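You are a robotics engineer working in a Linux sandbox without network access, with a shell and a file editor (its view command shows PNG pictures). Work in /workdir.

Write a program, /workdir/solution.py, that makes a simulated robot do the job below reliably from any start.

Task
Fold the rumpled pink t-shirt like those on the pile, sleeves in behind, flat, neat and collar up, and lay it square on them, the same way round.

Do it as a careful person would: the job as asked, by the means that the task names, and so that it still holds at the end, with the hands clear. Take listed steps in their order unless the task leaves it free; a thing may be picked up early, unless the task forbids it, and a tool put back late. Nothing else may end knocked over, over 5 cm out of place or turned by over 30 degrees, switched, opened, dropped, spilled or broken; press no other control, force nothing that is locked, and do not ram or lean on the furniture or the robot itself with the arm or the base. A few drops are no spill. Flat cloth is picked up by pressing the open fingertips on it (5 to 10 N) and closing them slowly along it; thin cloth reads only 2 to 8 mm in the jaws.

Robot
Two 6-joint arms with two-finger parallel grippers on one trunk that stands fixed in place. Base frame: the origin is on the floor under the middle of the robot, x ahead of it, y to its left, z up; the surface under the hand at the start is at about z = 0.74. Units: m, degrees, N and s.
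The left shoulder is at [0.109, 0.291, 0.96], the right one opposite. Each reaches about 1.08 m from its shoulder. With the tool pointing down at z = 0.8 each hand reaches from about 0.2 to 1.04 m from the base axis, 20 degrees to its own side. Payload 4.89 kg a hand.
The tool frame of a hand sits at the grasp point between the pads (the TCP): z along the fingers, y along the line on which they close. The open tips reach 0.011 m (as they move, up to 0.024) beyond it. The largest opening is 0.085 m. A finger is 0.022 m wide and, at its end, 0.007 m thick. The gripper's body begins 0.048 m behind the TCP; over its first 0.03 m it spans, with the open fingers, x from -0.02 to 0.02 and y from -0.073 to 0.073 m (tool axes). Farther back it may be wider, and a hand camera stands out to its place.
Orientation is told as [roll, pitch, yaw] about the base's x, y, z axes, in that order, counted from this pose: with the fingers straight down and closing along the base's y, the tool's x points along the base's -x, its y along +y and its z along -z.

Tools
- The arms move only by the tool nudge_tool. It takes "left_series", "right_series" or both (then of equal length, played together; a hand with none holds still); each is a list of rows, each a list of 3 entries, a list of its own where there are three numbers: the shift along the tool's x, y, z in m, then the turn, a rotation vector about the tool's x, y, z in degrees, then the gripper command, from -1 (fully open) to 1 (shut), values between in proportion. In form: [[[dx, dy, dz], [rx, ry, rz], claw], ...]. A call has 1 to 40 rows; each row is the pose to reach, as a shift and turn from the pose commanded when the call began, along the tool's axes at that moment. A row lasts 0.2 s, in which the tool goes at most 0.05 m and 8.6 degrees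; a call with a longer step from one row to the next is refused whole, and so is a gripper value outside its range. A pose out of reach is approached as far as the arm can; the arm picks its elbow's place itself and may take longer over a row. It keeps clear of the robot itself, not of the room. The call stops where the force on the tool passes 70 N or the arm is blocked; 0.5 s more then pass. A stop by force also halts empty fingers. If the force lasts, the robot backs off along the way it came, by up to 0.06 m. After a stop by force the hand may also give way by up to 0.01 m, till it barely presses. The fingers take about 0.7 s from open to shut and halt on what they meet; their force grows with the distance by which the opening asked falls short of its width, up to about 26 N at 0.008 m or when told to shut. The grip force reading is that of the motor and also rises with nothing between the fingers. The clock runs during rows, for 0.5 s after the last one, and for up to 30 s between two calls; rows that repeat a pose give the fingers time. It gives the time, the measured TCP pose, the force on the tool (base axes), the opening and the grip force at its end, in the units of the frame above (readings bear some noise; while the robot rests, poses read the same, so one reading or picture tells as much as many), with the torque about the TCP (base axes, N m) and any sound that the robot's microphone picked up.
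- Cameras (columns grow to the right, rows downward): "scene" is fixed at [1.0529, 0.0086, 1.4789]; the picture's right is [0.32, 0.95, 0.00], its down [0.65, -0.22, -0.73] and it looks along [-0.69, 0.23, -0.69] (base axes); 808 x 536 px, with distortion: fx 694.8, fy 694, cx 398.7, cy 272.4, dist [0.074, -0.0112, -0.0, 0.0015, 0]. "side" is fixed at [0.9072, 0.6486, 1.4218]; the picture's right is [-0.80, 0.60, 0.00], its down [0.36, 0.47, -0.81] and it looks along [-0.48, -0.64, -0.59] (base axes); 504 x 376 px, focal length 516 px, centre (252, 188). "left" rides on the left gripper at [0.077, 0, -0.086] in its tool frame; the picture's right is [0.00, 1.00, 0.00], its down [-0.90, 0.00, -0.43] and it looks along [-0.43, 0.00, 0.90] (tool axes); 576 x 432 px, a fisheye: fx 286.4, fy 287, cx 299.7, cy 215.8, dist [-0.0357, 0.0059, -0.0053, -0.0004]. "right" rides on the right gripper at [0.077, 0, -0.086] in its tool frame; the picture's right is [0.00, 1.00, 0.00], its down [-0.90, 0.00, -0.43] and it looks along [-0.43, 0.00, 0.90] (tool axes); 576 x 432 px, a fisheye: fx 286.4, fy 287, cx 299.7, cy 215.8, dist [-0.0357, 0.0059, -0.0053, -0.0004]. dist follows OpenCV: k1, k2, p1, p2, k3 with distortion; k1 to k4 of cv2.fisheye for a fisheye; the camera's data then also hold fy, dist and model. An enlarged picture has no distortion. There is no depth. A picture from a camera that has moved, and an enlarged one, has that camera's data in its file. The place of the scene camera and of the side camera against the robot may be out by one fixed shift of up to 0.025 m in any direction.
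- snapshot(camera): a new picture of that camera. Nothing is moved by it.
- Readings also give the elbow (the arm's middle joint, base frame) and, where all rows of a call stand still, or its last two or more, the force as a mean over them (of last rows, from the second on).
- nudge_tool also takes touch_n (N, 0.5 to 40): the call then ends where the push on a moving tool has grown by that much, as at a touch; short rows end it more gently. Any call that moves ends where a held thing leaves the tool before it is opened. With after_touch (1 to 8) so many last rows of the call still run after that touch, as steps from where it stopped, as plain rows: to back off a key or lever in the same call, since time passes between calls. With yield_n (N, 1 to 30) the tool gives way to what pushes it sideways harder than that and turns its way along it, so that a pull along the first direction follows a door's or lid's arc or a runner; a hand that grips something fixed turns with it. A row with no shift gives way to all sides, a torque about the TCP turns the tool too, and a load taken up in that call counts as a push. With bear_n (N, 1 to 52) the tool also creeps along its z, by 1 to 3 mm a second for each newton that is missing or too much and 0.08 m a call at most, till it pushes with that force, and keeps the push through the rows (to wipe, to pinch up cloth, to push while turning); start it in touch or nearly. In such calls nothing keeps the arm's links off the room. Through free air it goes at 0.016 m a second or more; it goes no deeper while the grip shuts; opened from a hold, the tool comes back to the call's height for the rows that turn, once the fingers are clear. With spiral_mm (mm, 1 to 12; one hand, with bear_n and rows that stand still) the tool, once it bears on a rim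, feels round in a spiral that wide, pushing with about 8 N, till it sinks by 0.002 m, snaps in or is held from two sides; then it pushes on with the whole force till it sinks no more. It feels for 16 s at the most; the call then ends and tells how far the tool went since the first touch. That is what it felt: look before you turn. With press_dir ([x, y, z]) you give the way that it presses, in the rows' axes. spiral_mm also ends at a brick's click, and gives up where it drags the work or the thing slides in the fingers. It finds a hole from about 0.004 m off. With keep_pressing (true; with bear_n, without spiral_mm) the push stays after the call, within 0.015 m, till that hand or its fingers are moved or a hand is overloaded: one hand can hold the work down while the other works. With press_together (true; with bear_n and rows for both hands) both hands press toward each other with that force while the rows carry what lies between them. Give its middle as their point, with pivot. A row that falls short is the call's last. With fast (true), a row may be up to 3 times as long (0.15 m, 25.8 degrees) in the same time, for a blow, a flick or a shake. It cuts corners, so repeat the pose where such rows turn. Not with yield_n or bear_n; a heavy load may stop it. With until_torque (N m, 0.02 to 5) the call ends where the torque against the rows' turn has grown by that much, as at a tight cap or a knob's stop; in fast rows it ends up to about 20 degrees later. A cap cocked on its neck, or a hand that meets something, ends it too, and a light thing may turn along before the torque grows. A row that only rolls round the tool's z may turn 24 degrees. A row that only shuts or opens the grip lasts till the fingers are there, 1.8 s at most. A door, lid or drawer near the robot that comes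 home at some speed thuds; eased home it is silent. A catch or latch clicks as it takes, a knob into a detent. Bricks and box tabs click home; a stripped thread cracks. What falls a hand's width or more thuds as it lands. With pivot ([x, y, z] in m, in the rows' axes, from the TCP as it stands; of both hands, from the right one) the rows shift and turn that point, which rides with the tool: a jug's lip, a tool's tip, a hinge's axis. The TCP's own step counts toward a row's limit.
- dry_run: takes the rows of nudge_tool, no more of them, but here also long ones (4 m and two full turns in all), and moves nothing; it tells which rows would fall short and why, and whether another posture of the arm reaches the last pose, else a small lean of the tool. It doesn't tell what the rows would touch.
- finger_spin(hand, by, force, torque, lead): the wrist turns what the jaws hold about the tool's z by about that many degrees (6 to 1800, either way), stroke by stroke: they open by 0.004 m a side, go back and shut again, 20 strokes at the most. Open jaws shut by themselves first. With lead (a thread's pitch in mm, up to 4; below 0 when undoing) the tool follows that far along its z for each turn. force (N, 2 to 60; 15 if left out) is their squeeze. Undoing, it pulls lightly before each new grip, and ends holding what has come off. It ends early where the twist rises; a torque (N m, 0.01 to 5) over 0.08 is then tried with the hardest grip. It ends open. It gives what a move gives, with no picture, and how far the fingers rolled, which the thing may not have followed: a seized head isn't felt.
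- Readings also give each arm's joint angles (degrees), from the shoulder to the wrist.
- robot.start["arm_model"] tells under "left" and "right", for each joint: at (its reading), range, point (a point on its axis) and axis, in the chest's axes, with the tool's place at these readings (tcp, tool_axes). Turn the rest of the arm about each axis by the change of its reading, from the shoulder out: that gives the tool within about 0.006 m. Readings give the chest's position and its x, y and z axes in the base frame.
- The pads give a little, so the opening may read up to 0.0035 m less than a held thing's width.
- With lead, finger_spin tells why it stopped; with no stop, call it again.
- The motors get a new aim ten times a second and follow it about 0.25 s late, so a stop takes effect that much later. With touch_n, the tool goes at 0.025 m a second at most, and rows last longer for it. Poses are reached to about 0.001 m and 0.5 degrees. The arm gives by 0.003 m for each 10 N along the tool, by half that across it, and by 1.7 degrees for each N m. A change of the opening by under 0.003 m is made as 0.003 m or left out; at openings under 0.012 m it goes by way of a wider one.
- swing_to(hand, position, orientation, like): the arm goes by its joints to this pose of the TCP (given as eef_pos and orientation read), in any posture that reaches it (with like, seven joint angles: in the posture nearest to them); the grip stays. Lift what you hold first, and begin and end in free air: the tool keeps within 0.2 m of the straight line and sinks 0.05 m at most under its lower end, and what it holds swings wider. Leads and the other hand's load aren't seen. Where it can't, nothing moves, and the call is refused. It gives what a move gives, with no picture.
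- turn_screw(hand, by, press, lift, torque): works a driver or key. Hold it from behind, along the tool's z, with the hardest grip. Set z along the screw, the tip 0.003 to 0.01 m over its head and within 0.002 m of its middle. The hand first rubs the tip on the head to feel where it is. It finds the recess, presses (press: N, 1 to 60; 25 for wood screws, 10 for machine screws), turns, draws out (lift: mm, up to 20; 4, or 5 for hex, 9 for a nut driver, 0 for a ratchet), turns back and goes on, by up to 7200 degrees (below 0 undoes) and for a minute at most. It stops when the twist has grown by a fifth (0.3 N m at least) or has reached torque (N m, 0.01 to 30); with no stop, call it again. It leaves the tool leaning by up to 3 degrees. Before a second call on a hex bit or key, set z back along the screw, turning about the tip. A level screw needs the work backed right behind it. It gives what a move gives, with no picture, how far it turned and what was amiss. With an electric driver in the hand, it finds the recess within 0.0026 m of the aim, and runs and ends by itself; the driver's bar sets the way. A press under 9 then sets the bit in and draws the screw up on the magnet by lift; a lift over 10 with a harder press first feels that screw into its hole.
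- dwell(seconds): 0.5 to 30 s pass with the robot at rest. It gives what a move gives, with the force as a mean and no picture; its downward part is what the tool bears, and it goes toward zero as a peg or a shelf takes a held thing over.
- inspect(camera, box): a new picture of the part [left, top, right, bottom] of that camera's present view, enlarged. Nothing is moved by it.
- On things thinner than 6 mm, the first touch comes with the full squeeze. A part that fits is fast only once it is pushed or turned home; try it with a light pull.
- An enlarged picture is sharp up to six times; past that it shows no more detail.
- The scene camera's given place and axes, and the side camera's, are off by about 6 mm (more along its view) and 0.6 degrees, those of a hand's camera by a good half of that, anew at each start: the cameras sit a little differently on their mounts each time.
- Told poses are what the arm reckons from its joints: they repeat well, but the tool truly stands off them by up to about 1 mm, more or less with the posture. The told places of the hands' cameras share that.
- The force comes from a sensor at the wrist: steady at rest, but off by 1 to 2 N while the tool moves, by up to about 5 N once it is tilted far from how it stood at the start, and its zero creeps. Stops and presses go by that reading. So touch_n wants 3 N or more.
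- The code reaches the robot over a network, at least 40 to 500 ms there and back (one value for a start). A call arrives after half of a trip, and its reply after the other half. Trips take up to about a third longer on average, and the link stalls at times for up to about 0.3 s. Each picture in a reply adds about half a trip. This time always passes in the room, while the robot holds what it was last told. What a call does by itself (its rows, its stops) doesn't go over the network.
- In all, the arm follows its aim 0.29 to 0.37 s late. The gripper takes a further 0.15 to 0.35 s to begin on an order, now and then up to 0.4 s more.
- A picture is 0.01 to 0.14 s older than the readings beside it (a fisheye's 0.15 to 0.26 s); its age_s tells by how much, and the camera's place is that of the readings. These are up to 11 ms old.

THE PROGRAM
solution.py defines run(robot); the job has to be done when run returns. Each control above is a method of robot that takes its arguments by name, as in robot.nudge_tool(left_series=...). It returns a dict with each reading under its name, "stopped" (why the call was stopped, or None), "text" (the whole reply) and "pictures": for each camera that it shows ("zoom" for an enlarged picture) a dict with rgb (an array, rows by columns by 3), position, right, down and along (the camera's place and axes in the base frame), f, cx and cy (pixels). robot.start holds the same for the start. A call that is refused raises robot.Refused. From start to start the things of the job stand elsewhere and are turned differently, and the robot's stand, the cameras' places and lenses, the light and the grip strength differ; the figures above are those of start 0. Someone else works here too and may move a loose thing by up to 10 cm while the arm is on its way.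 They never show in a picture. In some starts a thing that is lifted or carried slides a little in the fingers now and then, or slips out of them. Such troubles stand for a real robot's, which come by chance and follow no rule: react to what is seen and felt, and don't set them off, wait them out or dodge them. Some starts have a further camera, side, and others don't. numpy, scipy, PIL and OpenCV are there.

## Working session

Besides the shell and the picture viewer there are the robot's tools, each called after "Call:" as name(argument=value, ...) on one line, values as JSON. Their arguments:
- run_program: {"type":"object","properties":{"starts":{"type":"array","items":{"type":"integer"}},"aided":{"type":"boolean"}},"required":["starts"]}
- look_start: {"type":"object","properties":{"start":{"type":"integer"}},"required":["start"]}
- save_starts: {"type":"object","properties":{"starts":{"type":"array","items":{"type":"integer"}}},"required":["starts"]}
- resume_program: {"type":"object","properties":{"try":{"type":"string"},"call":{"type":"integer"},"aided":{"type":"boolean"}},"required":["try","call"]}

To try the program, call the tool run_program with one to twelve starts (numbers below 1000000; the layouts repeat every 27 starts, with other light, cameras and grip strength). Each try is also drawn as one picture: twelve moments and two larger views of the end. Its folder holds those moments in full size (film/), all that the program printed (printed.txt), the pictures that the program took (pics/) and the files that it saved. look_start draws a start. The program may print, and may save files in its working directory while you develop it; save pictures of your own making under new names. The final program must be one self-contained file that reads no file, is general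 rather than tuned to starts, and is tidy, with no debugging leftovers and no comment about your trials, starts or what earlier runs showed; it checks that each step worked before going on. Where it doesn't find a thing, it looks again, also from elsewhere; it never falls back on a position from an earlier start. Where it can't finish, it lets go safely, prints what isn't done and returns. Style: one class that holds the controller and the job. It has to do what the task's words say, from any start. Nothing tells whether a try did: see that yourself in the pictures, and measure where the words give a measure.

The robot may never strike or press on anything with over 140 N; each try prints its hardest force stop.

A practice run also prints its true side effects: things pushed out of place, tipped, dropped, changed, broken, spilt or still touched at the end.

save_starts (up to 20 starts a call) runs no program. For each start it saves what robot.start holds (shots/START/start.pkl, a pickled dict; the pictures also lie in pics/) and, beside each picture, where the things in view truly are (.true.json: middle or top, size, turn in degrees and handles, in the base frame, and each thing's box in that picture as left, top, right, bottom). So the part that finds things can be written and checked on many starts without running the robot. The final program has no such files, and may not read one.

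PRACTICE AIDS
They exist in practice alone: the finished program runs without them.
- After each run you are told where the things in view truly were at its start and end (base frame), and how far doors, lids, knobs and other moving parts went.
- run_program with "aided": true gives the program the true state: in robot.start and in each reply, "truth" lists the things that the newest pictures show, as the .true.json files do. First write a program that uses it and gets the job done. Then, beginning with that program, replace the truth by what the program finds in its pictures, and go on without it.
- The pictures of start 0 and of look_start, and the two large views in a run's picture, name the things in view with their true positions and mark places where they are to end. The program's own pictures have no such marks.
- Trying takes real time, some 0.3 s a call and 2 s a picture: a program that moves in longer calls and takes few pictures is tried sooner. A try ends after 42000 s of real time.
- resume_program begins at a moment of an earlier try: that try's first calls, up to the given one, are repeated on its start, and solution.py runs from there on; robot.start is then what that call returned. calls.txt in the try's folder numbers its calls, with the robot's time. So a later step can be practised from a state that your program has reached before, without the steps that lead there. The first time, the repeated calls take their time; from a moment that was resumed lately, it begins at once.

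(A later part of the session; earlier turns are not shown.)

View /workdir/runs/020_start206607/film.png

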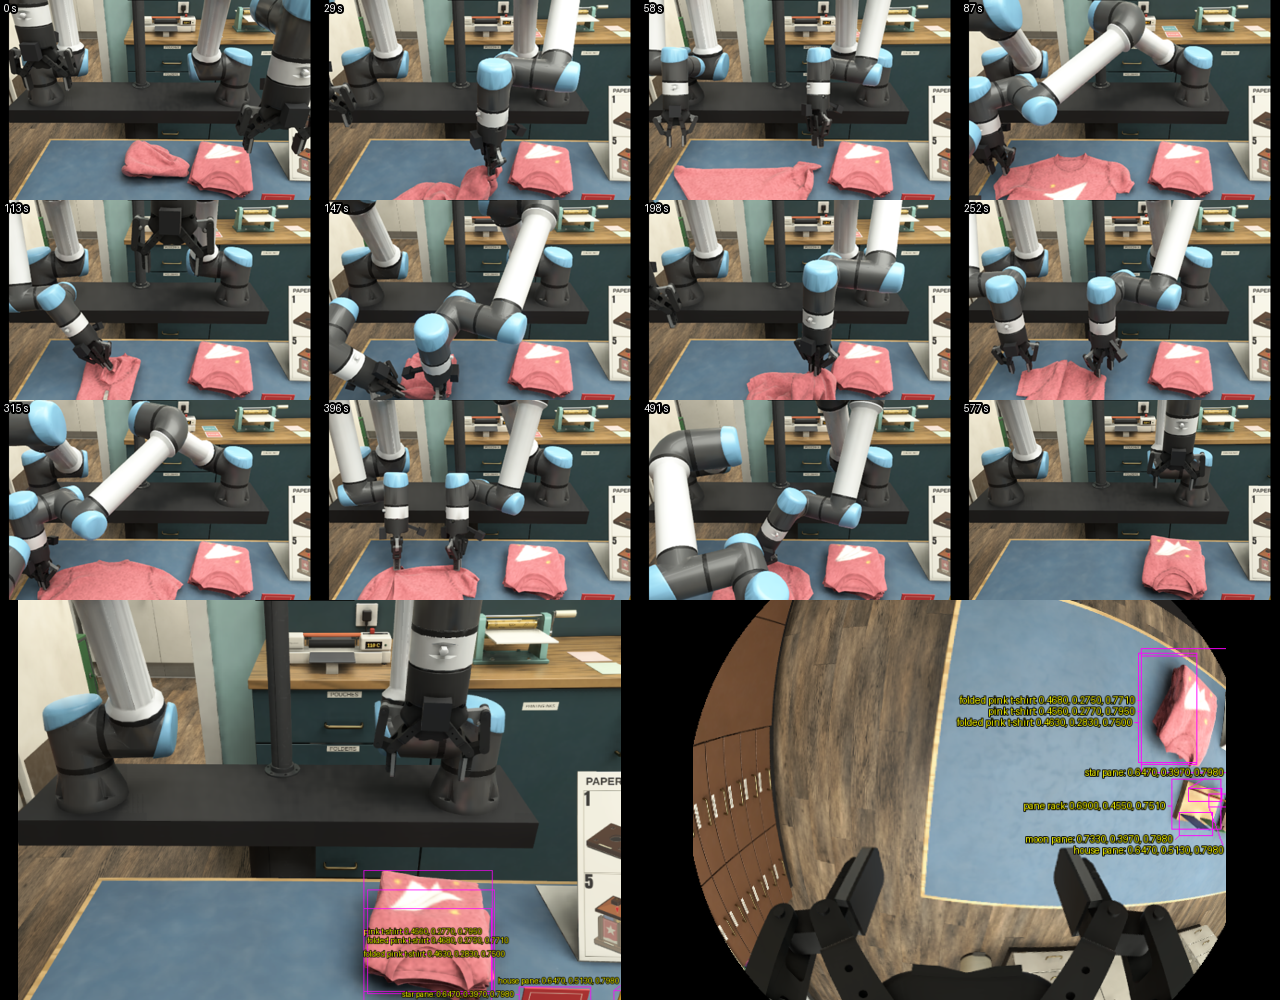

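```bash
cd /workdir && sed -n 420,860p solution.py
```

```text
        self.opening = [OPEN, OPEN]
        self.grid = make_grid(-0.08 - 0.08j, 0.78 + 0.86j, 0.002)
        self.neighbours, self.pile, self.pile_top = [], None, 0.042
        self.near = self.mid = self.centre = self.span = 0.0
        self.bare, self.skew, self.been_over_pile = None, 0j, False

    # ---- Readings

    def local(self, point):
        return (np.asarray(point, float) - self.origin) @ self.axes

    @property
    def forward(self):
        return plane(self.axes[0])

    def shoulder(self, hand):
        return self.local(np.add(self.state["chest position"], [0.06, 0.42 * SIDE[hand], 0.0]))

    def heading(self, hand, point):
        """The yaw at which the hand's last joint is in the middle of its range."""
        out = point - plane(self.shoulder(hand))
        return bearing(out) + SIDE[hand] * np.degrees(np.arcsin(0.134 / max(abs(out), 0.135)))

    def pose(self, hand):
        turn = Rotation.from_euler("xyz", self.state[NAMES[hand] + "_orientation"], degrees=True).as_matrix()
        yaw, roll, pitch = Rotation.from_matrix(self.axes.T @ turn).as_euler("ZXY", degrees=True)
        joints = self.state[NAMES[hand] + "_joint angles"]
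        wound = bearing(self.forward) + SIDE[hand] * (joints[6] - joints[0])
        q = np.array([0, 0, 0, wound + wrap(yaw - wound), -pitch, roll, self.opening[hand]])
        q[:3] = self.local(self.state[NAMES[hand] + "_eef_pos"]) - tool_pose(q)[0] - [0, 0, self.level[hand]]
        return q

    def place(self, hand):
        return plane(self.pose(hand))

    def holds(self, hand):
        return self.opening[hand] == 0 and self.state[NAMES[hand] + "_grip_width"] > 0.0008

    def picture(self, hand):
        pic = self.robot.snapshot(camera=NAMES[hand])["pictures"][NAMES[hand]]
        return dict(pic, position=self.local(pic["position"]),
                    **{axis: np.asarray(pic[axis]) @ self.axes for axis in ("right", "down", "along")})

    # ---- Moving

    def room(self, poses):
        """Everything that has to stay positive for these poses of both hands, in metres."""
        gaps, arms = [], []
        for hand in BOTH:
            balls, radii, joints = arm_model(SIDE[hand], self.shoulder(hand), poses[..., hand, :])
            body, lower = balls[..., 4:23, :], balls[..., :23, :]
            gaps += joints + [
                least(body[..., 2] - radii[4:23]) - 0.008,
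                least(dot(plane(lower) - plane(self.shoulder(hand)), self.forward) - radii[:23]) - 0.07,
                gap_between(balls[..., :16, :], radii[:16], balls[..., -6:, :], radii[-6:]) - 0.01,
                gap_between(balls[..., :8, :], radii[:8], balls[..., 19:30, :], radii[19:30])]
            gaps += [gap_to_box(lower, radii[:23], *box) for box in self.neighbours]
            if self.pile is not None:
                corners = extreme(self.pile, -1).real + 1j * self.span, self.pile.real.max() + 1j * self.pile.imag.max()
                gaps.append(np.minimum(gap_to_box(body, radii[4:23], *corners, self.pile_top + 0.005),
                                       gap_to_box(balls[..., :4, :], radii[:4], *corners, 0.015) + 0.006))
            arms += [balls, radii]
        return np.stack(gaps + [gap_between(*arms) - 0.006], -1)

    def relax(self, wish, give, tie=0.0):
        """The poses nearest to the wished ones that leave room, and what each costs; tie smooths a path."""
        def poses(shifts):
            q = np.repeat(wish[:, None], shifts.shape[1], 1)
            q[..., :6] += shifts.reshape(count, -1, 2, 6) * give[:, None]
            return q

        def strain(shifts):
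            q = poses(shifts)
            return 6 * np.logaddexp(0, -np.concatenate([self.room(q), q[..., 2] - lowest], -1) / 0.003)

        count = len(wish)
        lowest = np.minimum(wish[:, None, :, 2], 0.08) - 0.015
        steps = np.eye(count) - np.eye(count, k=-1)
        chain = np.eye(count) + tie * steps.T @ steps
        curved = (500 * np.radians(give) ** 2 * [0, 0, 0, 0.3, 1, 1]).reshape(count, 12)
        shift = np.zeros((count, 12))
        cost = (strain(shift[:, None])[:, 0] ** 2).sum(-1)
        for _ in range(40 if cost.max() > 0.02 else 0):
            probes = strain(shift[:, None] + 0.005 * np.eye(13, 12, -1))
            slopes = (probes[:, 1:] - probes[:, :1]) / 0.005
            stiffness = np.kron(chain, np.eye(12)) + linalg.block_diag(*(slopes @ np.swapaxes(slopes, 1, 2)))
            stiffness += np.diag((curved * probes[:, 0].max(-1, keepdims=True)).ravel())
            pull = chain @ shift + (slopes @ probes[:, 0, :, None])[..., 0]
            step = np.linalg.solve(stiffness, -pull.ravel()).reshape(count, 1, 12)
            trials = shift[:, None] + np.array([0, 0.1, 0.4, 1, 2.5])[:, None] * step
            costs = (strain(trials) ** 2).sum(-1) + (trials * np.tensordot(chain, trials, 1)).sum(-1)
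            best = np.arange(count), costs.sum(0).argmin() if tie else costs.argmin(1)
            before, shift, cost = cost, trials[best], costs[best]
            if (abs(before - cost) < 0.01 + 0.003 * abs(cost)).all():
                break
        return poses(shift[:, None])[:, 0], cost

    @staticmethod
    def waypoint(last, at=None, height=None, yaw=None, lean=None, opening=None, pose=None, **_):
        """The pose that follows `last`; lean is the way the fingers point, as long as their angle from upright."""
        q = np.array(last if pose is None else pose, float)
        tilt = complex(q[4], q[5]) * along(q[3]) if lean is None else lean
        if at is not None:
            q[:2] = at.real, at.imag
        for k, value in ((2, height), (3, yaw), (6, opening)):
            q[k] = q[k] if value is None else value
        tilt *= along(-q[3])
        q[4:6] = tilt.real, tilt.imag
        return q

    def resting_give(self, hand):
        return FREE if self.opening[hand] > 0 and self.pose(hand)[2] > 0.06 else FIXED

    def plan(self, ways, speed):
        """Poses of both hands, row by row, that lead through the waypoints."""
        path = [np.array([self.pose(hand) for hand in BOTH])]
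        gives = [np.array([ways[hand][0].get("give", HELD) if hand in ways else self.resting_give(hand)
                           for hand in BOTH])]
        turn_rate = 20.0 if speed > 0.24 else 8.0
        for k in range(max(map(len, ways.values()))):
            start, goal, give, rows = path[-1], path[-1].copy(), gives[-1].copy(), 1
            for hand, way in ways.items():
                if k < len(way):
                    goal[hand] = self.waypoint(start[hand], **way[k])
                    give[hand] = way[k].get("give", give[hand])
                    change = goal[hand] - start[hand]
                    rows = max(rows, way[k].get("rows", 1), np.linalg.norm(change[:3]) / (0.2 * speed),
                               np.linalg.norm(change[3:6]) / turn_rate)
            rows = int(np.ceil(rows - 1e-6))
            path += list(np.linspace(start, goal, rows + 1)[1:])
            gives += list(np.geomspace(gives[-1], give, rows + 1)[1:])
        eased, _ = self.relax(np.array(path[1:]), np.array(gives[1:]), tie=4.0)
        if self.room(eased).min() < min(-0.008, self.room(path[0]).min() - 0.002):
            raise RuntimeError("the arms find no clear way")
        rows = [path[0]]
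        for goal in eased:
            (p, axes), (p_next, axes_next) = tool_pose(rows[-1]), tool_pose(goal)
            turn = np.degrees(Rotation.from_matrix(np.swapaxes(axes, 1, 2) @ axes_next).magnitude().max())
            shift = np.linalg.norm(p_next - p, axis=1).max()
            parts = max(1, shift / (0.14 if speed > 0.24 else 0.047), turn / (24.0 if speed > 0.24 else 8.2))
            rows += list(np.linspace(rows[-1], goal, int(np.ceil(parts)) + 1)[1:])
        return np.array(rows[1:])

    def crowding(self, ways, speed):
        """How close the arms come to each other on the way through these waypoints; 0 if they stay well apart."""
        try:
            return np.maximum(0.015 - self.room(self.plan(ways, speed))[:, -1], 0).sum()
        except RuntimeError:
            return np.inf

    def move(self, ways, speed=0.3, keep=(), touch=None):
        """Takes hands through their waypoints, checking that those in `keep` go on holding the shirt.

        With touch, the move ends at that force, and the result tells whether it did.
        """
        rows, setbacks = self.plan(ways, speed), 0
        options = {"touch_n": touch} if touch else {"fast": True} if speed > 0.24 else {}
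        while len(rows):
            part, series = rows[:40], {}
            for hand in BOTH:
                (p, axes), (goals, turns) = tool_pose(self.pose(hand)), tool_pose(part[:, hand])
                shifts, turns = (goals - p) @ axes, Rotation.from_matrix(axes.T @ turns).as_rotvec(degrees=True)
                claws = np.clip(1 - 2 * part[:, hand, 6] / OPEN, -1, 1)
                if hand in ways or abs(shifts).max() > 0.002 or abs(turns).max() > 1:
                    entries = zip(shifts.tolist(), turns.tolist(), claws.tolist())
                    series[NAMES[hand] + "_series"] = list(map(list, entries))
            try:
                self.state = self.robot.nudge_tool(**series, **options)
            except self.robot.Refused as refusal:
                raise RuntimeError(f"a move was refused: {refusal}") from refusal
            now = np.array([self.pose(hand) for hand in BOTH])
            now[:, 6] = [self.state[name + "_grip_width"] for name in NAMES]
            off = np.linalg.norm((part - now)[..., :6] * [1, 1, 1, 0.002, 0.002, 0.002], axis=-1).max(1)
            through = touch or off[-1] < 0.02 and not self.state["stopped"]
            done = len(part) if through else np.argmin(off + 0.2 * abs(part - now)[..., 6].max(1))
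            now[:, 6] = self.opening = part[min(done, len(part) - 1), :, 6].tolist()
            if not all(map(self.holds, keep)):
                raise RuntimeError("the shirt slipped out of a hand")
            if touch:
                return bool(self.state["stopped"])
            setbacks += done < len(part)
            if setbacks > 1 or off.min() > 0.06:
                raise RuntimeError("an arm did not get through: " + (self.state["stopped"] or "it fell short"))
            rows = rows[done if through else min(done + 1, len(rows) - 1):]
            if len(rows):
                rows = np.concatenate([np.linspace(now, rows[0], 3, endpoint=False)[1:], rows])
        return False

    def rise(self, hand, height=0.09):
        return dict(height=max(height, self.pose(hand)[2]), give=np.maximum(HELD, FREE * [0.1, 0.1, 0, 0, 0, 0]))

    def touch_down(self, hand, point, floor):
        """The height at which the fingertips meet what is at this point."""
        grip = SimpleNamespace(at=point, out=1j * along(self.heading(hand, point)), play=60)
        stance, _ = self.stance({hand: grip}, 0.05, floor - 0.025)
        self.move({hand: [dict(pose=stance[hand], height=floor + 0.16, give=FREE),
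                          dict(height=floor + 0.03, give=PINCH)]}, 0.4)
        touched = self.move({hand: [dict(height=floor - 0.025, give=FIXED)]}, 0.02, touch=5)
        height = self.pose(hand)[2] + 0.0003 * self.state[NAMES[hand] + "_force"][2]
        self.move({hand: [dict(height=floor + 0.06, give=PINCH), dict(height=floor + 0.2, give=FREE)]}, 0.4)
        if not touched:
            raise RuntimeError("nothing was felt under the fingertips")
        return height

    # ---- Pinching and letting go

    def stance(self, grips, opening, floor=0.0):
        """Poses of both hands for pinches, and what they cost.

        A grip has `at` (between the fingertips) and `out` (the line of closing). It may have `lean`, a liked
        `yaw`, a `twist` to be made later, and `play`, the angle by which the line of closing may give way.
        """
        choices, give = [], []
        for hand in BOTH:
            if hand not in grips:
                choices.append([(self.pose(hand), 0.0)])
                give.append(self.resting_give(hand))
                continue
            grip = SimpleNamespace(**{"lean": 0j, "twist": 0.0, "play": PINCH[3], **vars(grips[hand])})
            home = self.heading(hand, grip.at)
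            liked = getattr(grip, "yaw", home - 40 * SIDE[hand])
            yaws = home + wrap(bearing(grip.out) - 90 - home, 180) + np.array([-180, 0, 180])
            choices.append([(self.waypoint(np.zeros(7), grip.at, floor, yaw, grip.lean, opening),
                             ((yaw - liked) / 90) ** 2 + (max(0, abs(yaw + grip.twist - home) - 140) / 30) ** 2)
                            for yaw in yaws if abs(yaw - home) < 190])
            give.append(np.r_[PINCH[:3], grip.play, PINCH[4:]])
        pairs = list(product(*choices))
        poses, cost = self.relax(np.array([[a[0], b[0]] for a, b in pairs]), np.array([give] * len(pairs)))
        cost = cost + [a[1] + b[1] for a, b in pairs] + 100 * (self.room(poses).min(-1) < -0.004)
        return poses[cost.argmin()], cost.min()

    def approach(self, poses, height, keep):
        """Brings hands over these poses, one after the other where their ways would cross."""
        def ways(late):
            return {hand: [self.rise(hand), *[dict(give=FREE)] * (hand == late),
                           dict(pose=pose, height=height + 0.08, give=FREE / 3), dict(height=height, give=CLOSING)]
                    for hand, pose in poses.items()}

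        late = None
        if len(poses) == 2 and self.crowding(ways(None), 0.55) > 0.012:
            late = min((None, *BOTH), key=lambda hand: self.crowding(ways(hand), 0.55))
        self.move(ways(late), 0.55, keep)

    def pinch(self, grips, opening=0.045, floor=0.0, hover=0.03, steady=False, keep=()):
        """Presses the open fingertips on the cloth and closes them; steady keeps the inner finger in its place."""
        stance, cost = self.stance(grips, opening, floor)
        if cost > 100:
            raise RuntimeError("the place to pinch is out of reach")
        self.approach({hand: stance[hand] for hand in grips}, floor + hover, keep)
        for deeper in (0.0, 0.002):
            ways = {}
            for hand in (hand for hand in grips if not self.holds(hand)):
                line = 1j * along(stance[hand, 3])
                line *= np.sign(dot(line, grips[hand].out))
                start, low = plane(stance[hand]) - 2 * deeper * line, floor - deeper
                ways[hand] = [dict(height=floor + 0.03, give=FIXED), dict(opening=opening)] if deeper else []
                ways[hand] += [dict(at=start, height=low + up, give=CLOSING) for up in (0.01, 0.002, 0)]
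                # A slight sideways jog keeps each row to its nominal time while the fingers close.
                for share, jog in zip((1, 0.7, 0.35, 0, 0, 0), (0.0012j, 0) * 3):
                    point = start + (jog - steady * (1 - share) * opening / 2) * line
                    ways[hand].append(dict(at=point, opening=share * opening))
            self.move(ways, 0.3, keep)
            if all(map(self.holds, grips)):
                return
        raise RuntimeError("the fingers closed on nothing")

    def release(self, sweeps, opening=0.03, keep=()):
        """Opens the hands, strokes the pinched edge flat along `sweeps` and lifts them."""
        ways = {}
        for hand, sweep in sweeps.items():
            point, height = self.place(hand), self.pose(hand)[2]
            ways[hand] = [dict(opening=opening, give=FIXED), dict(at=point + 0.1 * sweep, give=HELD),
                          dict(at=point + sweep, height=height + 0.004, rows=2),
                          dict(at=point + 1.1 * sweep, height=height + 0.07, give=HELD * [5, 5, 1, 1, 1, 1])]
        self.move(ways, 0.35, keep)

    # ---- Looking

    def viewpoint(self, hand, target, height, aside, turn=0):
        """The pose nearest to straight above the target, within reach, from which the hand's camera sees it."""
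        yaw = bearing(self.forward) / 2 - 8 * SIDE[hand] + turn
        for back in np.arange(0.04, 0.6, 0.02):
            q = np.array([0, 0, 0, yaw, np.degrees(np.arctan2(back, height)) - 10, 0, OPEN])
            p, axes = tool_pose(q)
            q[:3] = raised(target + (1j * aside * SIDE[hand] - back) * along(yaw), height) - axes @ CAMERA - p
            if arm_model(SIDE[hand], self.shoulder(hand), q)[2][0] > 0.02:
                break
        return q

    def survey(self):
        """Finds the table, the pile and the heap, from more than one place if need be."""
        for ahead, aside, height in ((0.42, 0.04, 0.52), (0.55, 0.1, 0.58), (0.4, -0.1, 0.58), (0.45, 0.25, 0.58)):
            self.move({hand: [self.rise(hand, 0.33), dict(at=ahead + 1j * (aside + 0.28 * SIDE[hand]), height=height,
                                                          yaw=0, lean=3, opening=OPEN, give=AIMED)]
                       for hand in BOTH}, 0.4)
            if self.read_table([self.picture(hand) for hand in BOTH]):
                return
        raise RuntimeError("the shirt and the pile were not found")

    def read_table(self, pics):
        """Sets the table's frame and the pile's outline from two pictures; tells whether both were seen."""
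        grid = make_grid(0.1 - 0.9j, 1.25 + 0.95j, 0.004)
        tops = blobs(opened(np.any([colours(pic, grid.at, 0.0)[0] for pic in pics], 0), 2), 8000)
        if not tops:
            return False
        table = tops[0]
        within = fill(grid, hull(grid.at[table]))
        blue, pink, white = np.any([colours(pic, grid.at, 0.03) for pic in pics], 0)
        pink &= within & ~blue
        fabric = opened(solid(pink | (white & within & ~blue & grown(opened(pink, 2), 8)), 1), 3)
        for radius in range(8, 20):
            cores = blobs(opened(fabric, radius), 600)[:2]
            if len(cores) == 2:
                break
        else:
            return False
        gaps = [ndimage.distance_transform_edt(~core) for core in cores]
        things = [grid.at[fabric & (gaps[i] < np.minimum(gaps[1 - i], 0.45 * radius))] for i in (0, 1)]
        # The pile is the larger and the squarer of the two.
        bulk = [(len(z) * grid.cell ** 2) ** 2 / np.prod(cv2.minAreaRect(np.c_[z.real, z.imag].astype("f4"))[1])
                for z in things]
        if max(bulk) < 0.8 * FOLDED_WIDTH * FOLDED_LENGTH:
            return False
        heap, pile = (things[i] for i in np.argsort(bulk))
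        rim = grid.at[grown(table, 1) & ~table & ~shrunk(within, 3)]
        angle = max(np.arange(0, 90, 0.5), key=lambda a: sum(
            (np.bincount(np.round((dot(rim, along(a + q)) + 2) / grid.cell).astype(int)) ** 2).sum() for q in (0, 90)))
        to_pile = bearing(pile.mean() - heap.mean())
        turn = along(to_pile - 90 + wrap(angle - to_pile, 90))
        top, heap = grid.at[table] / turn, heap.mean() / turn
        corner = complex(np.percentile(top.real[abs(top.imag - heap.imag) < 0.2], 0.1),
                         np.percentile(top.imag[abs(top.real - heap.real) < 0.2], 0.1))
        self.origin = self.origin + raised(corner * turn, 0.0)
        self.axes = Rotation.from_euler("z", np.angle(turn)).as_matrix()
        self.bare = grid.at[shrunk(table & ~pink, 16)] / turn - corner
        self.set_pile(hull(pile / turn - corner))
        return True

    def set_pile(self, ring):
        """Notes where the pile is and chooses the place to work beside it."""
        self.pile, self.span = ring, ring.imag.min()
        # Other things stand behind the pile and to the left of it.
        self.neighbours = [(complex(ring.real.max() + 0.025, self.span + 0.02), 2 + 2j, 0.13),
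                           (1j * (ring.imag.max() + 0.012), 2 + 2j, 0.28)]
        robot = plane(self.local([0, 0, 0]))
        widest = max(self.span - 0.26, self.span / 2)
        self.mid = np.clip((robot + 0.85 * self.forward).imag, min(0.26, widest), widest)
        self.near = max(0.012, (0.40 - dot(1j * self.mid - robot, self.forward)) / self.forward.real)
        self.centre = complex(self.near + 0.2, self.mid)

    def feel_table(self):
        for hand in BOTH:
            spots = self.bare[(self.bare.imag < self.span - 0.05) & (self.bare.real > self.near)]
            spots = spots[abs(spots - plane(self.shoulder(hand))) < 0.92]
            if len(spots):
                spot = spots[np.argmin(abs(spots - self.centre - 0.15j * SIDE[hand]))]
                self.level[hand] += self.touch_down(hand, spot, 0.0)
                self.move({hand: [dict(pose=self.viewpoint(hand, self.centre, 0.55, 0.2), give=FREE)]}, 0.6)

    def follow_pile(self, pic):
        """Keeps up with the pile, should somebody have moved it."""
        grid = make_grid(self.pile.mean() - 0.3 - 0.3j, self.pile.mean() + 0.3 + 0.3j, 0.005)
        blue, pink, white = colours(pic, grid.at, 0.03)
        pile = fill(grid, self.pile)
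        shift = grid.cell * best_shift(1.0 * (pink | white) - blue, 1.3 * pile - 0.3 * grown(pile, 4), 24)
        if abs(shift) > 0.02 and blue[pile].mean() > 0.04:
            self.set_pile(self.pile + shift)

    def see(self, pics, height=0.004):
        """The loose shirt as the pictures of one hand or both show it, or None."""
        grid = self.grid
        hidden = fill(grid, self.pile)
        for pic in pics.values():
            eye, rise = plane(pic["position"]), pic["position"][2]
            hidden |= fill(grid, eye + (self.pile - eye) * (rise - height) / (rise - 0.05)) & (grid.at.imag > self.span)
        shown = ~grown(hidden, 5)
        if len(pics) == 2:
            seen = [colours(pics[hand], grid.at, height) for hand in BOTH]
            around = grown((seen[LEFT][1] | seen[RIGHT][1]) & shown, 12) & shown
            self.skew = grid.cell * best_shift(*[(1.0 * pink - blue) * around for blue, pink, _ in seen], 8) / 2
        blue, pink, white = np.any([colours(pics[hand], grid.at + SIDE[hand] * self.skew, height) for hand in pics], 0)
        white &= (grid.at.real > 0.012) & (grid.at.imag > 0.012) & ~pink
        fabric = solid((pink | white) & ~blue, 2)
        parts = blobs(opened(fabric & shown, 3), 600)[:4]
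        if not parts:
            return None
        mask = grown(max(parts, key=lambda part: (part & pink).sum()), 3) & fabric
        view = SimpleNamespace(grid=grid, mask=mask, cloth=grid.at[mask], ring=outline(grid, mask),
                               area=mask.sum() * grid.cell ** 2, print=grid.at[opened(white & shrunk(mask, 3), 2)])
        return view

    def search(self):
        """Looks for the shirt on the table with both hands, from other places too; gives the view or None."""
        for offset in (0, 0.15j, 0.15, -0.1 - 0.1j):
            self.move({hand: [dict(self.rise(hand), opening=OPEN),
                              dict(pose=self.viewpoint(hand, self.centre + offset, 0.55, 0.2), give=AIMED)]
                       for hand in BOTH}, 0.6)
            pics = {hand: self.picture(hand) for hand in BOTH}
            self.follow_pile(pics[LEFT])
            view = self.see(pics)
            if view:
                return view
        return None

    def look(self):
        view = self.search()
        if view is None:
            raise RuntimeError("the shirt is not in sight")
        return view

    def find_pile(self, top, turn=0):
        """Looks down on the pile, from a second place too if need be."""
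        for height, aside in ((0.42, -0.03), (0.56, -0.1)):
            above = self.viewpoint(LEFT, self.pile.mean(), height, aside, turn)
            self.move({LEFT: [dict(self.rise(LEFT), opening=OPEN), dict(pose=above, give=AIMED)]}, 0.5)
            pic = self.picture(LEFT)
            pile = read_pile(pic, self.pile.mean(), top)
            if pile:
                return pile
        raise RuntimeError("the pile is not in sight")

    # ---- Spreading the shirt

    def shortfall(self, places, heights):
        """How far the hands fall short of each of these pairs of places."""
        wish = np.tile([self.pose(hand) for hand in BOTH], (len(places), 1, 1))
        wish[..., :3], wish[..., 4:6] = raised(np.array(places), heights), 0
        poses, _ = self.relax(wish, np.tile(HELD, (len(places), 2, 1)))
        return np.linalg.norm((poses - wish)[..., :3], axis=-1).max(1) - np.minimum(self.room(poses).min(-1), 0)

    def string_out(self, hand):
        """Lifts the shirt with one hand and lays it out in a line; gives the grip for its far tip."""
        other, way, middle = 1 - hand, 1j * self.forward * SIDE[hand], self.centre - 0.02
        top, end = middle - 0.1 * way, middle + 0.2 * way
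        yaw = self.pose(hand)[3]
        yaw += np.clip(self.heading(hand, middle) - yaw, -60, 60)
        watch, low = self.viewpoint(other, middle - 0.06 * way, 0.4, 0.12), self.pose(hand)[2]
        self.move({hand: [dict(height=low + 0.003), dict(height=low + 0.02, rows=2), dict(height=low + 0.15),
                          dict(at=top, height=0.52, yaw=yaw, lean=0, give=HELD * [5, 5, 3, 1, 1, 1]), dict(rows=2),
                          dict(height=0.445), dict(at=(top + end) / 2, height=0.28, rows=3),
                          dict(at=end, height=0.115, rows=3)],
```

```bash
cd /workdir && sed -n 860,1273p solution.py
```

```text
                          dict(at=end, height=0.115, rows=3)],
                   other: [dict(opening=OPEN, give=FREE), {}, self.rise(other, 0.18),
                           dict(pose=watch, at=middle - 0.36 * way, height=0.31, give=FREE), {}, {}, {},
                           dict(pose=watch, give=AIMED)]}, 0.45, keep=[hand])
        view = self.see({other: self.picture(other)}, 0.008)
        reach = abs(view.cloth - end) * (dot(view.cloth - end, way) < -0.03) if view else np.zeros(1)
        if reach.max() < 0.16:
            raise RuntimeError("the shirt did not trail out")
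        tip = view.cloth[reach.argmax()]
        out = unit(tip - view.cloth[abs(view.cloth - tip) < 0.06].mean())
        return SimpleNamespace(at=tip - 0.025 * out, out=1j * out, play=45)

    def take_heap(self, view):
        """Pinches an outlying part of the shirt, however it lies; gives the hand that holds it."""
        middle = view.cloth.mean()
        spots = view.ring - 0.03 * np.exp(1j * np.angle(view.ring - middle))
        free = (spots.real > 0.02) & (spots.imag > 0.02) & (spots.imag < self.span - 0.035)
        spots = spots[free & lookup(view.grid, view.mask, spots)]
        for spot in spots[np.argsort(-abs(spots - middle))][:240:20]:
            grip = SimpleNamespace(at=spot, out=1j * unit(spot - middle), play=45)
            cost, hand = min((self.stance({hand: grip}, 0.05)[1] + 10 * abs(spot - plane(self.shoulder(hand))), hand)
                             for hand in BOTH)
            if cost < 20:
                self.pinch({hand: grip}, 0.05, floor=0.003, hover=0.08)
                return hand
        if (view.cloth.imag > self.span).any():
            return self.take_off_pile()
        raise RuntimeError("no part of the shirt is within reach")

    def take_off_pile(self):
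        """Pinches the shirt that lies on top of the pile; gives the hand that holds it."""
        grip = SimpleNamespace(at=self.pile.mean() - 0.03j, out=1, play=45)
        self.pinch({LEFT: grip}, 0.05, floor=self.pile_top + 0.003, hover=0.08)
        return LEFT

    def funnel(self, hand):
        """From any hold, passes the shirt on by its lowest tips till two corners are held, and lays it out."""
        for _ in range(2):
            self.pinch({1 - hand: self.string_out(hand)}, 0.05, floor=0.001, hover=0.04, keep=[hand])
            hand = 1 - hand
        twists = [np.clip(self.heading(hand, self.centre) - self.pose(hand)[3], -30, 30) for hand in BOTH]
        self.spread(twists, 0.37, 0.3, complex(self.near + 0.06, self.mid), -1, stretch=0.11)

    def spread(self, twists, gap, length, finish, draw, across=1j, stretch=0.05, drag=0.04):
        """Hangs the shirt between both hands, pulls it taut and lays it down while drawing it toward `finish`."""
        def pair(point):
            return [point + side * across * gap / 2 for side in SIDE]

        middle, half = (self.place(LEFT) + self.place(RIGHT)) / 2, (self.place(LEFT) - self.place(RIGHT)) / 2
        hold = finish - draw * length
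        hold = complex(np.clip(hold.real, self.near + 0.08, self.near + 0.26), hold.imag)
        turn, ways = wrap(bearing(across) - bearing(half)), {}
        for hand in BOTH:
            ways[hand] = [dict(height=self.pose(hand)[2] + 0.07)]
            for share, height in ((0.35, 0.55), (0.7, 0.85), (1, 1)):
                arm = unit(half) * along(share * turn) * (abs(half) + min(1, 2 * share) * (gap / 2 - abs(half)))
                ways[hand].append(dict(at=middle + share * (hold - middle) + SIDE[hand] * arm, lean=0,
                                       height=height * (length + 0.1), yaw=self.pose(hand)[3] + share * twists[hand]))
        self.move(ways, 0.35, keep=BOTH)
        self.move({hand: [dict(at=self.place(hand) + SIDE[hand] * across * stretch)] for hand in BOTH},
                  0.05, keep=BOTH, touch=3)
        gap = abs(self.place(LEFT) - self.place(RIGHT)) - 0.012
        too_wide = max(0, pair(finish)[LEFT].imag + 0.025 - self.span)
        gap, finish = gap - too_wide, finish - 0.5j * too_wide
        runs = length + drag - np.arange(0, 0.2, 0.02)
        short = self.shortfall([pair(finish - draw * run) for run in runs], length + 0.035)
        run = runs[np.argmin(np.maximum(short, 0.003))]
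        course = [(run, length + 0.035, 0, 1), (run - 0.04, length - 0.035, 0, 2),
                  (0.05, 0.026, 25, 8), (0, 0.004, 25, 2)]
        self.move({hand: [dict(at=pair(finish - draw * back)[hand], height=height, lean=-lean * draw, rows=rows)
                          for back, height, lean, rows in course] for hand in BOTH}, 0.3, keep=BOTH)
        ends = [self.place(hand) for hand in BOTH]
        self.release({hand: 0.028 * draw for hand in BOTH})
        return ends

    @staticmethod
    def edge_grips(handles, across=1j):
        """Grips for a left and a right handle, with the twists that turn the held edge into line with the hands."""
        return {hand: SimpleNamespace(at=handle.edge - 0.007 * handle.out, out=handle.out, play=25,
                                      twist=wrap(bearing(-SIDE[hand] * across) - bearing(handle.inward)))
                for hand, handle in enumerate(handles)}

    def take_edge(self, grips):
        """Pinches with both hands; gives the twists that their wrists have room for."""
        self.pinch(grips, 0.042)
        wound = [self.pose(hand)[3] - self.heading(hand, self.centre) for hand in BOTH]
        return [np.clip(wound[hand] + grips[hand].twist, -140, 140) - wound[hand] for hand in BOTH]

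    def choose_edge(self, view, lay, face_up, history):
        """Which edge to lift the shirt by, "hem" or "top", and its handles; None if neither lies open."""
        repeats = {"hem": 0.25 * (history[-1:] == ["hem"] and not face_up) + 0.15 * (history[-2:] == ["hem"] * 2),
                   "top": 0.05 + 0.25 * (history[-1:] == ["top"])}
        plans = []
        for edge, course in (("hem", (0.03 + 0j, HEM, HEM.real)), ("top", (COLLAR, TIP, 0.15))):
            handles = sorted((find_handle(view, lay, side, *course) for side in SIDE), key=lambda h: -h.edge.imag)
            apart = handles[LEFT].edge - handles[RIGHT].edge
            cost = (2 if edge == "hem" else 1) * sum(handle.cost for handle in handles) + repeats[edge]
            cost += (abs(apart) < 0.15) + 0.004 * self.stance(self.edge_grips(handles), 0.042)[1]
            plans.append((cost, edge, handles))
        cost, edge, handles = min(plans, key=lambda plan: plan[0])
        return (edge, handles) if cost < 0.8 else (None, None)

    def lift_by_top(self, handles):
        """Hangs the shirt by its shoulders and draws it toward the robot, which lays its hem open."""
        gap = abs(handles[LEFT].point - handles[RIGHT].point) - 0.07
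        length = (handles[LEFT].point + handles[RIGHT].point).imag / 2 - 0.02
        self.spread(self.take_edge(self.edge_grips(handles)), gap, length, complex(self.near + 0.062, self.mid), -1)

    def lift_by_hem(self, handles, turn_over):
        """Hangs the shirt by its hem and draws it away from the robot, collar near.

        To turn it over, it is first laid crosswise, so that each hand can take the other's corner.
        """
        gap, length = abs(handles[LEFT].point - handles[RIGHT].point) - 0.07, COLLAR.imag - 0.018
        if turn_over:
            straight = (plane(self.local([0, 0, 0])) + 0.8 * self.forward).imag
            draw, v = min((1j, min(max(straight, 0.42), self.span - 0.07)),
                          (-1j, max(min(straight, self.span - 0.44), 0.06)), key=lambda end: abs(end[1] - straight))
            across = 1j * draw
            ends = self.spread(self.take_edge(self.edge_grips(handles, across)), gap, length,
                               complex(self.near + 0.18, v), draw, across, drag=0.0)
            view, handles = self.look(), []
            for hand in (RIGHT, LEFT):
                outward = unit(draw + SIDE[hand] * across)
                edge, out = corner_at(view, ends[hand] + 0.025 * outward, outward)
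                if abs(edge - ends[hand]) > 0.07:
                    raise RuntimeError("the hem is not where it was laid")
                handles.append(SimpleNamespace(edge=edge, out=out, inward=-SIDE[hand] * across))
        self.spread(self.take_edge(self.edge_grips(handles)), gap, length, complex(self.near + length, self.mid), 1)

    def lay_flat(self):
        """Works the shirt till it lies flat and face down, collar near; gives the view of it and its frame."""
        history, failures = [], 0
        while failures < 6 and self.state["clock"] < TIME_LIMIT - 110:
            try:
                view = self.search() if self.been_over_pile else self.look()
                if view is None:
                    self.funnel(self.take_off_pile())
                    continue
                fits = [fit_pattern(view, folds) for folds in range(3 if view.area > 0.055 else 0)]
                face_up = len(view.print) > 75
                if view.area > 0.115 and not face_up and history[-1:] == ["top"]:
                    origin, across, flaw = flat_frame(view, fits[0][1])
                    placed = abs(wrap(bearing(across) - 90)) < 15 and abs(origin + MIDDLE * across - self.centre) < 0.06
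                    if placed and flaw < 1.15 + 0.25 * max(0, history.count("hem") - 1):
                        return view, origin, across
                misfit, lay = min(fits, key=lambda fit: fit[0] + 0.0008 * fit[1].size, default=(np.inf, None))
                edge, handles = self.choose_edge(view, lay, face_up, history) if misfit < 0.012 else (None, None)
                history.append(edge)
                if edge == "hem":
                    corners = laid(lay, PRINT + np.array([0, 0.002, 0.002j]))[0]
                    unfolded = ((corners[2] - corners[0]) / (corners[1] - corners[0] + 1e-9)).imag > 0
                    self.lift_by_hem(handles, face_up and unfolded == (handles[LEFT].point.real > 0))
                elif edge == "top":
                    self.lift_by_top(handles)
                else:
                    self.funnel(self.take_heap(view))
            except TROUBLES as trouble:
                print("Spreading again, as", trouble)
                failures += 1
                self.let_go()
        raise RuntimeError("the shirt could not be spread flat")

    # ---- Folding

    def fold_over(self, arcs):
        """Swings the pinched edges over and down; an arc is (start, crease point, goal, twist, final height)."""
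        ways = {}
        for hand, (start, crease, goal, twist, floor) in arcs.items():
            yaw, lag, ways[hand] = self.pose(hand)[3], self.place(hand) - start, []
            for angle in (25, 60, 95, 130, 160, 180):
                swing, share = along(angle), angle / 180
                point = crease + abs(swing.real) * ((start if angle < 90 else goal) - crease)
                ways[hand].append(dict(at=point + lag * max(0, 1 - angle / 50), yaw=yaw + share * twist,
                                       height=0.82 * abs(start - crease) * swing.imag + floor * min(1, 2 * share),
                                       lean=-30 * share * unit(goal - crease), rows=2))
        self.move(ways, 0.24, keep=BOTH)

    def fold_side(self, side, flat, view, origin, across):
        """Folds one side with its sleeve onto the shirt's back; `flat` is the view from before any fold."""
        def half(seen):
            return mirrored((seen.ring - origin) / across, side)

        def on_table(point):
            return origin + mirrored(point, side) * across

        def hem_edge(seen):
            level = extreme(half(seen), 1 - 1j).imag + 0.022
            return complex(half(seen)[abs(half(seen).imag - level) < 0.004].real.max(), level)

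        def arc(held, pull, shift, *rest):
            crease = HEM_CREASE + dot(held - HEM_CREASE, line) * line
            return *(on_table(point + shift) for point in (held, crease, 2 * crease - held + 0.008 + pull)), *rest

        opening, depth, over = 0.038, 0.023, -side * across
        seam, line = unit(TIP - SHOULDER), unit(TOP_CREASE + 0.012 - HEM_CREASE)
        sleeve = half(view)[(half(view).real > 0.16) & (half(view).imag > 0.2) & (view.ring.imag < self.span - 0.035)]
        if not len(sleeve):
            raise RuntimeError("a sleeve is hidden")
        tip = sleeve[np.argmin(abs(sleeve - SHOULDER - 0.105 * seam) - 0.5 * sleeve.real)]
        cuff, out = rim_at(view, on_table(tip))
        out = unit(out - over)
        hem = SimpleNamespace(at=on_table(hem_edge(view) + opening / 2 - depth), out=-over)
        top = SimpleNamespace(at=cuff + (opening / 2 - depth) * out, out=out, twist=2 * bearing(-over / out))
        far, near = min((BOTH[::side], BOTH[::-side]), key=lambda hands: self.stance(
            dict(zip(hands, (hem, top))), opening)[1] + 2 * (hands != BOTH[::side]))
        self.pinch({far: hem, near: top}, opening, steady=True)
        held = SHOULDER + abs(tip - SHOULDER) * seam - depth * mirrored(out / across, side)
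        self.fold_over({far: arc(hem_edge(flat) - depth, -0.003j, hem_edge(view) - hem_edge(flat), 0, 0.012),
                        near: arc(held, 0.003j, 0, top.twist, 0.022)})
        # The sleeve is laid down short, then drawn on until the crease is seen to be in its place.
        self.release({far: 0.022 * over}, 0.026, keep=[near])
        self.move({far: [dict(pose=self.viewpoint(far, self.centre, 0.55, 0.2), give=AIMED)]}, 0.6, keep=[near])
        view = self.see({far: self.picture(far)}) or view
        excess = half(view)[abs(half(view).imag - TOP_CREASE.imag) < 0.03].real.max(initial=0) - TOP_CREASE.real
        if excess > 0:
            self.move({near: [dict(at=self.place(near) + (0.012 + 2 * min(excess, 0.03)) * over)]}, 0.1, keep=[near])
        self.release({near: 0.022 * over}, 0.026)
        view = self.look()
        if half(view).real.max() > TOP_CREASE.real + 0.03:
            raise RuntimeError("a side did not fold in")
        return view

    def fold_half(self, view, origin, across):
        """Folds the hem up to the collar; gives the place where the hem lay."""
        opening, depth = 0.046, 0.032
        ring = (view.ring - origin) / across
        chest = ring[abs(ring.imag - 0.33) < 0.05].real
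        corners = [mirrored(extreme(mirrored(ring, side), 1 - 1j), side) for side in SIDE]
        hem = np.mean(corners)
        aside = (chest.max() + chest.min()) / 2 - hem.real
        # A shirt that looks short has slack in it, which hangs out when it is lifted.
        crease = max(ring.imag.max(), hem.imag + FULL_LENGTH) - FOLDED_LENGTH
        grips, arcs = {}, {}
        for hand, corner in enumerate(corners):
            out = mirrored(along(-45), SIDE[hand])
            held = corner - depth * out
            goal = complex(held.real + aside + 0.002 * SIDE[hand], 2 * crease - held.imag - 0.014)
            grips[hand] = SimpleNamespace(at=origin + (held + opening / 2 * out) * across, out=out * across,
                                          lean=-5 * out * across)
            points = held, complex(held.real + aside / 2, crease), goal
            arcs[hand] = *(origin + point * across for point in points), -25 * SIDE[hand], 0.024
        self.pinch(grips, opening, floor=0.0005, steady=True)
        self.fold_over(arcs)
        self.release({hand: 0.03j * across for hand in BOTH}, 0.026)
        return origin + hem * across

    # ---- Laying it on the pile

    @staticmethod
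    def measure_packet(view, axis):
        """The middle of the folded shirt's fold, the way from its collar to there, its length and the fold's width."""
        def section(level):
            right, left = np.percentile(z.imag[abs(z.real - level) < 0.015], [2, 98])
            return complex(level, (right + left) / 2), left - right + 0.004

        for _ in range(2):
            z = view.cloth / axis
            first, last = z.real.min(), np.percentile(z.real, 97) + 0.006
            if abs(last - first - FOLDED_LENGTH) > 0.04:
                raise RuntimeError("the shirt did not fold in half")
            (chest, _), (waist, width) = section(first + 0.055), section(last - 0.04)
            fold, axis = complex(last, waist.imag) * axis, axis * unit(waist - chest)
        if abs(np.ptp(z.imag) - FOLDED_WIDTH) > 0.045:
            raise RuntimeError("the folded shirt is out of shape")
        return fold, axis, last - first, width

    def lift_packet(self, fold, axis, holds, depth, hang):
        """Pinches the folded shirt at its fold and lets it hang; a hold is a place along the fold and a lean."""
        opening = 0.056
        self.pinch({hand: SimpleNamespace(at=fold + (aside - depth + opening / 2) * axis, out=axis, play=8,
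                                          lean=(pitch - 15) * axis, yaw=bearing(axis) + 90)
                    for hand, (aside, pitch) in holds.items()}, opening, floor=0.0005, steady=True)
        course = (0.015, 0.035, -10), (0.6 * hang, hang, 0), (0.6 * hang, hang + self.pile_top + 0.04, 0)
        self.move({hand: [dict(at=fold + (aside - depth - back) * axis, height=height, lean=(pitch + lean) * axis,
                               give=CARRIED, rows=2) for back, height, lean in course]
                   for hand, (aside, pitch) in holds.items()}, 0.24, keep=holds)

    def measure_pile(self):
        """The pile as the left camera shows it, and by how much that camera misplaces things.

        That error turns with the hand, so a second look with the hand turned tells it.
        """
        pile, yaw = self.find_pile(self.pile_top), self.pose(LEFT)[3]
        self.set_pile(pile.ring)
        turned = self.find_pile(self.pile_top, turn=135)
        error = (pile.middle - turned.middle) / (1 - along(self.pose(LEFT)[3] - yaw))
        self.pile_top = self.touch_down(LEFT, pile.middle, 0.05)
        return pile, error if abs(error) < 0.015 else 0j

    def put_on_pile(self, hem, axis):
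        """Lifts the folded shirt by its fold and lays it on the pile, collar first, which turns it face up."""
        def over_pile(hand, ahead, height, lean):
            aside, pitch = holds[hand]
            point = middle + (aside + depth - length / 2 + ahead * (1 - short / hang)) * aim
            return dict(at=point, height=self.pile_top + height, yaw=bearing(aim) + 90, lean=(pitch + lean) * aim,
                        give=CARRIED, rows=2)

        pile, error = self.measure_pile()
        fold, axis, length, width = self.measure_packet(self.look(), axis)
        if abs(self.pile.mean() - pile.ring.mean()) > 0.01:
            return self.put_on_pile(hem, axis)
        # All the cloth that was not folded over hangs below the hands, however short it looks on the table.
        length = max(length, min(FULL_LENGTH + 0.012 - dot(hem - fold, axis), FOLDED_LENGTH + 0.025))
        # The aim allows for the shirt settling a little ahead of its place and turned to the left.
        aim = pile.axis * along(-2.5)
        middle = pile.middle - error - (0.002 + 0.005j) * aim
        depth = 0.034
        hang, lane = length - depth, max(width / 2 - 0.024, 0.058)
        holds = {LEFT: (1j * lane, 5j), RIGHT: (-1j * lane, 30j)}
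        # At a far pile the hands lean more and stop short; at a very far one the left hand works alone.
        strain = abs(middle + (length / 2 - 1j * lane) * aim - plane(self.shoulder(RIGHT))) - REACH
        if strain > 0.035:
            holds, strain, aim = {LEFT: (0j, 0j)}, -0.01, pile.axis
            middle = pile.middle - error - 0.002 * aim
        short = max(0, 1.3 * strain)
        self.lift_packet(fold + dot(self.skew - error, axis) * axis, axis, holds, depth, hang)
        # The fingers end pointing along the shirt, as far as there is room behind them.
        leans = np.array([45, 30, 15, 0])
        wish = np.array([[self.waypoint(self.pose(hand), **over_pile(hand, 0.004, 0.03, lean) if hand in holds else {})
                          for hand in BOTH] for lean in leans])
        ends, cost = self.relax(wish, np.tile(CARRIED, (len(leans), 2, 1)))
        best = np.argmin(cost - leans / 15)
        first = np.interp(strain, [-0.035, 0.015], [leans[best] / 2, 52])
        last = np.minimum(8 - ends[best, :, 5], leans[best])
        self.been_over_pile = True
        self.move({hand: [dict(over_pile(hand, hang, hang + 0.035, first), rows=12),
                          dict(over_pile(hand, hang, hang + 0.015, first), rows=3)] for hand in holds},
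                  0.24, keep=holds)
        self.move({hand: [over_pile(hand, ahead, max(ahead, 0.03), tilt)
                          for ahead, tilt in np.linspace([hang - 0.004, first], [0.004, last[hand]], 6)]
                   for hand in holds}, 0.24, keep=holds)
        try:
            self.release({hand: -0.042 * aim for hand in holds}, 0.034)
        except RuntimeError:
            self.let_go()
        return pile

    def check_table(self):
        """Takes the right hand back over the place of work; raises if the shirt still lies there."""
        self.move({RIGHT: [dict(pose=self.viewpoint(RIGHT, self.centre, 0.55, 0.2), give=FREE)]}, 0.5)
        view = self.see({RIGHT: self.picture(RIGHT)})
        if view and view.area > 0.02:
            raise RuntimeError("the shirt is not on the pile")

    def pat_down(self, pile):
        """Presses the shirt on the pile flat with the open fingertips, from its fold toward its collar."""
        spots = pile.middle + pile.axis * np.array([-0.085 - 0.025j, -0.085 + 0.015j, -0.03 + 0.015j,
                                                    -0.03 - 0.025j, 0.04 - 0.025j, 0.04 + 0.015j])
        low, high = self.pile_top + 0.012, self.pile_top + 0.06
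        self.move({LEFT: [dict(at=spots[0], height=high + 0.06, yaw=bearing(pile.axis), lean=0, opening=OPEN)]}, 0.3)
        pats = [[dict(at=spot, height=high), dict(height=low, rows=2), dict(rows=2), dict(height=high)]
                for spot in spots]
        self.move({LEFT: sum(pats, []) + [dict(height=high + 0.1)]}, 0.24)

    def check_pile(self, before):
        """Compares the top of the pile with how it looked before; raises if the shirt does not match it."""
        after = self.find_pile(self.pile_top + 0.028)
        ways = before.axis * np.array([1, 1j, -1, -1j])
        beyond = max(dot(after.ring, way).max() - dot(before.ring, way).max() for way in ways)
        # The collar's seams look like creases, so only deep shadows count at that end.
        creases = (dot(after.creases - before.middle, before.axis) < 0.03).sum()
        curls = (dot(after.shadows - before.middle, before.axis) > 0.04).sum()
        # While there is time to start again, less overhang is accepted than the job allows.
        if beyond > np.interp(self.state["clock"], [TIME_LIMIT / 2, TIME_LIMIT - ATTEMPT_TIME], [0.017, 0.025]):
            raise RuntimeError("the shirt overhangs the pile")
        if creases > 85 or curls > 15 or len(after.print) < 0.65 * len(before.print):
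            raise RuntimeError("the shirt does not lie smooth on the pile")
        if len(before.print) > 200 and abs(after.print.mean() - before.print.mean() - 0.011 * before.axis) > 0.03:
            raise RuntimeError("the shirt does not lie square on the pile")

    # ---- The job

    def let_go(self):
        """Lays down whatever is held, at the place of work, and opens the hands."""
        holding = [hand for hand in BOTH if self.holds(hand) and self.pose(hand)[2] > 0.03]
        if holding:
            with suppress(*TROUBLES):
                self.string_out(holding[0])
        with suppress(*TROUBLES):
            self.move({hand: [dict(opening=max(self.opening[hand], 0.04), give=FIXED), self.rise(hand, 0.2)]
                       for hand in BOTH})

    def attempt(self):
        if self.pile is None:
            self.survey()
            self.feel_table()
        flat, origin, across = self.lay_flat()
        view = flat
        for side in (-1, 1):
            view = self.fold_side(side, flat, view, origin, across)
        hem = self.fold_half(view, origin, across)
        pile = self.put_on_pile(hem, -1j * across)
        self.check_table()
        with suppress(RuntimeError):
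            self.pat_down(pile)
        self.check_pile(pile)

    def run(self):
        for attempts_left in (3, 2, 1, 0):
            try:
                self.attempt()
                print("The shirt lies folded on the pile.")
                return
            except TROUBLES as trouble:
                self.let_go()
                if not attempts_left or self.state["clock"] > TIME_LIMIT - ATTEMPT_TIME:
                    print("Not done: the shirt is not folded neatly on the pile, as", trouble)
                    return
                print("Starting again, as", trouble)


def run(robot):
    ShirtFolder(robot).run()
```

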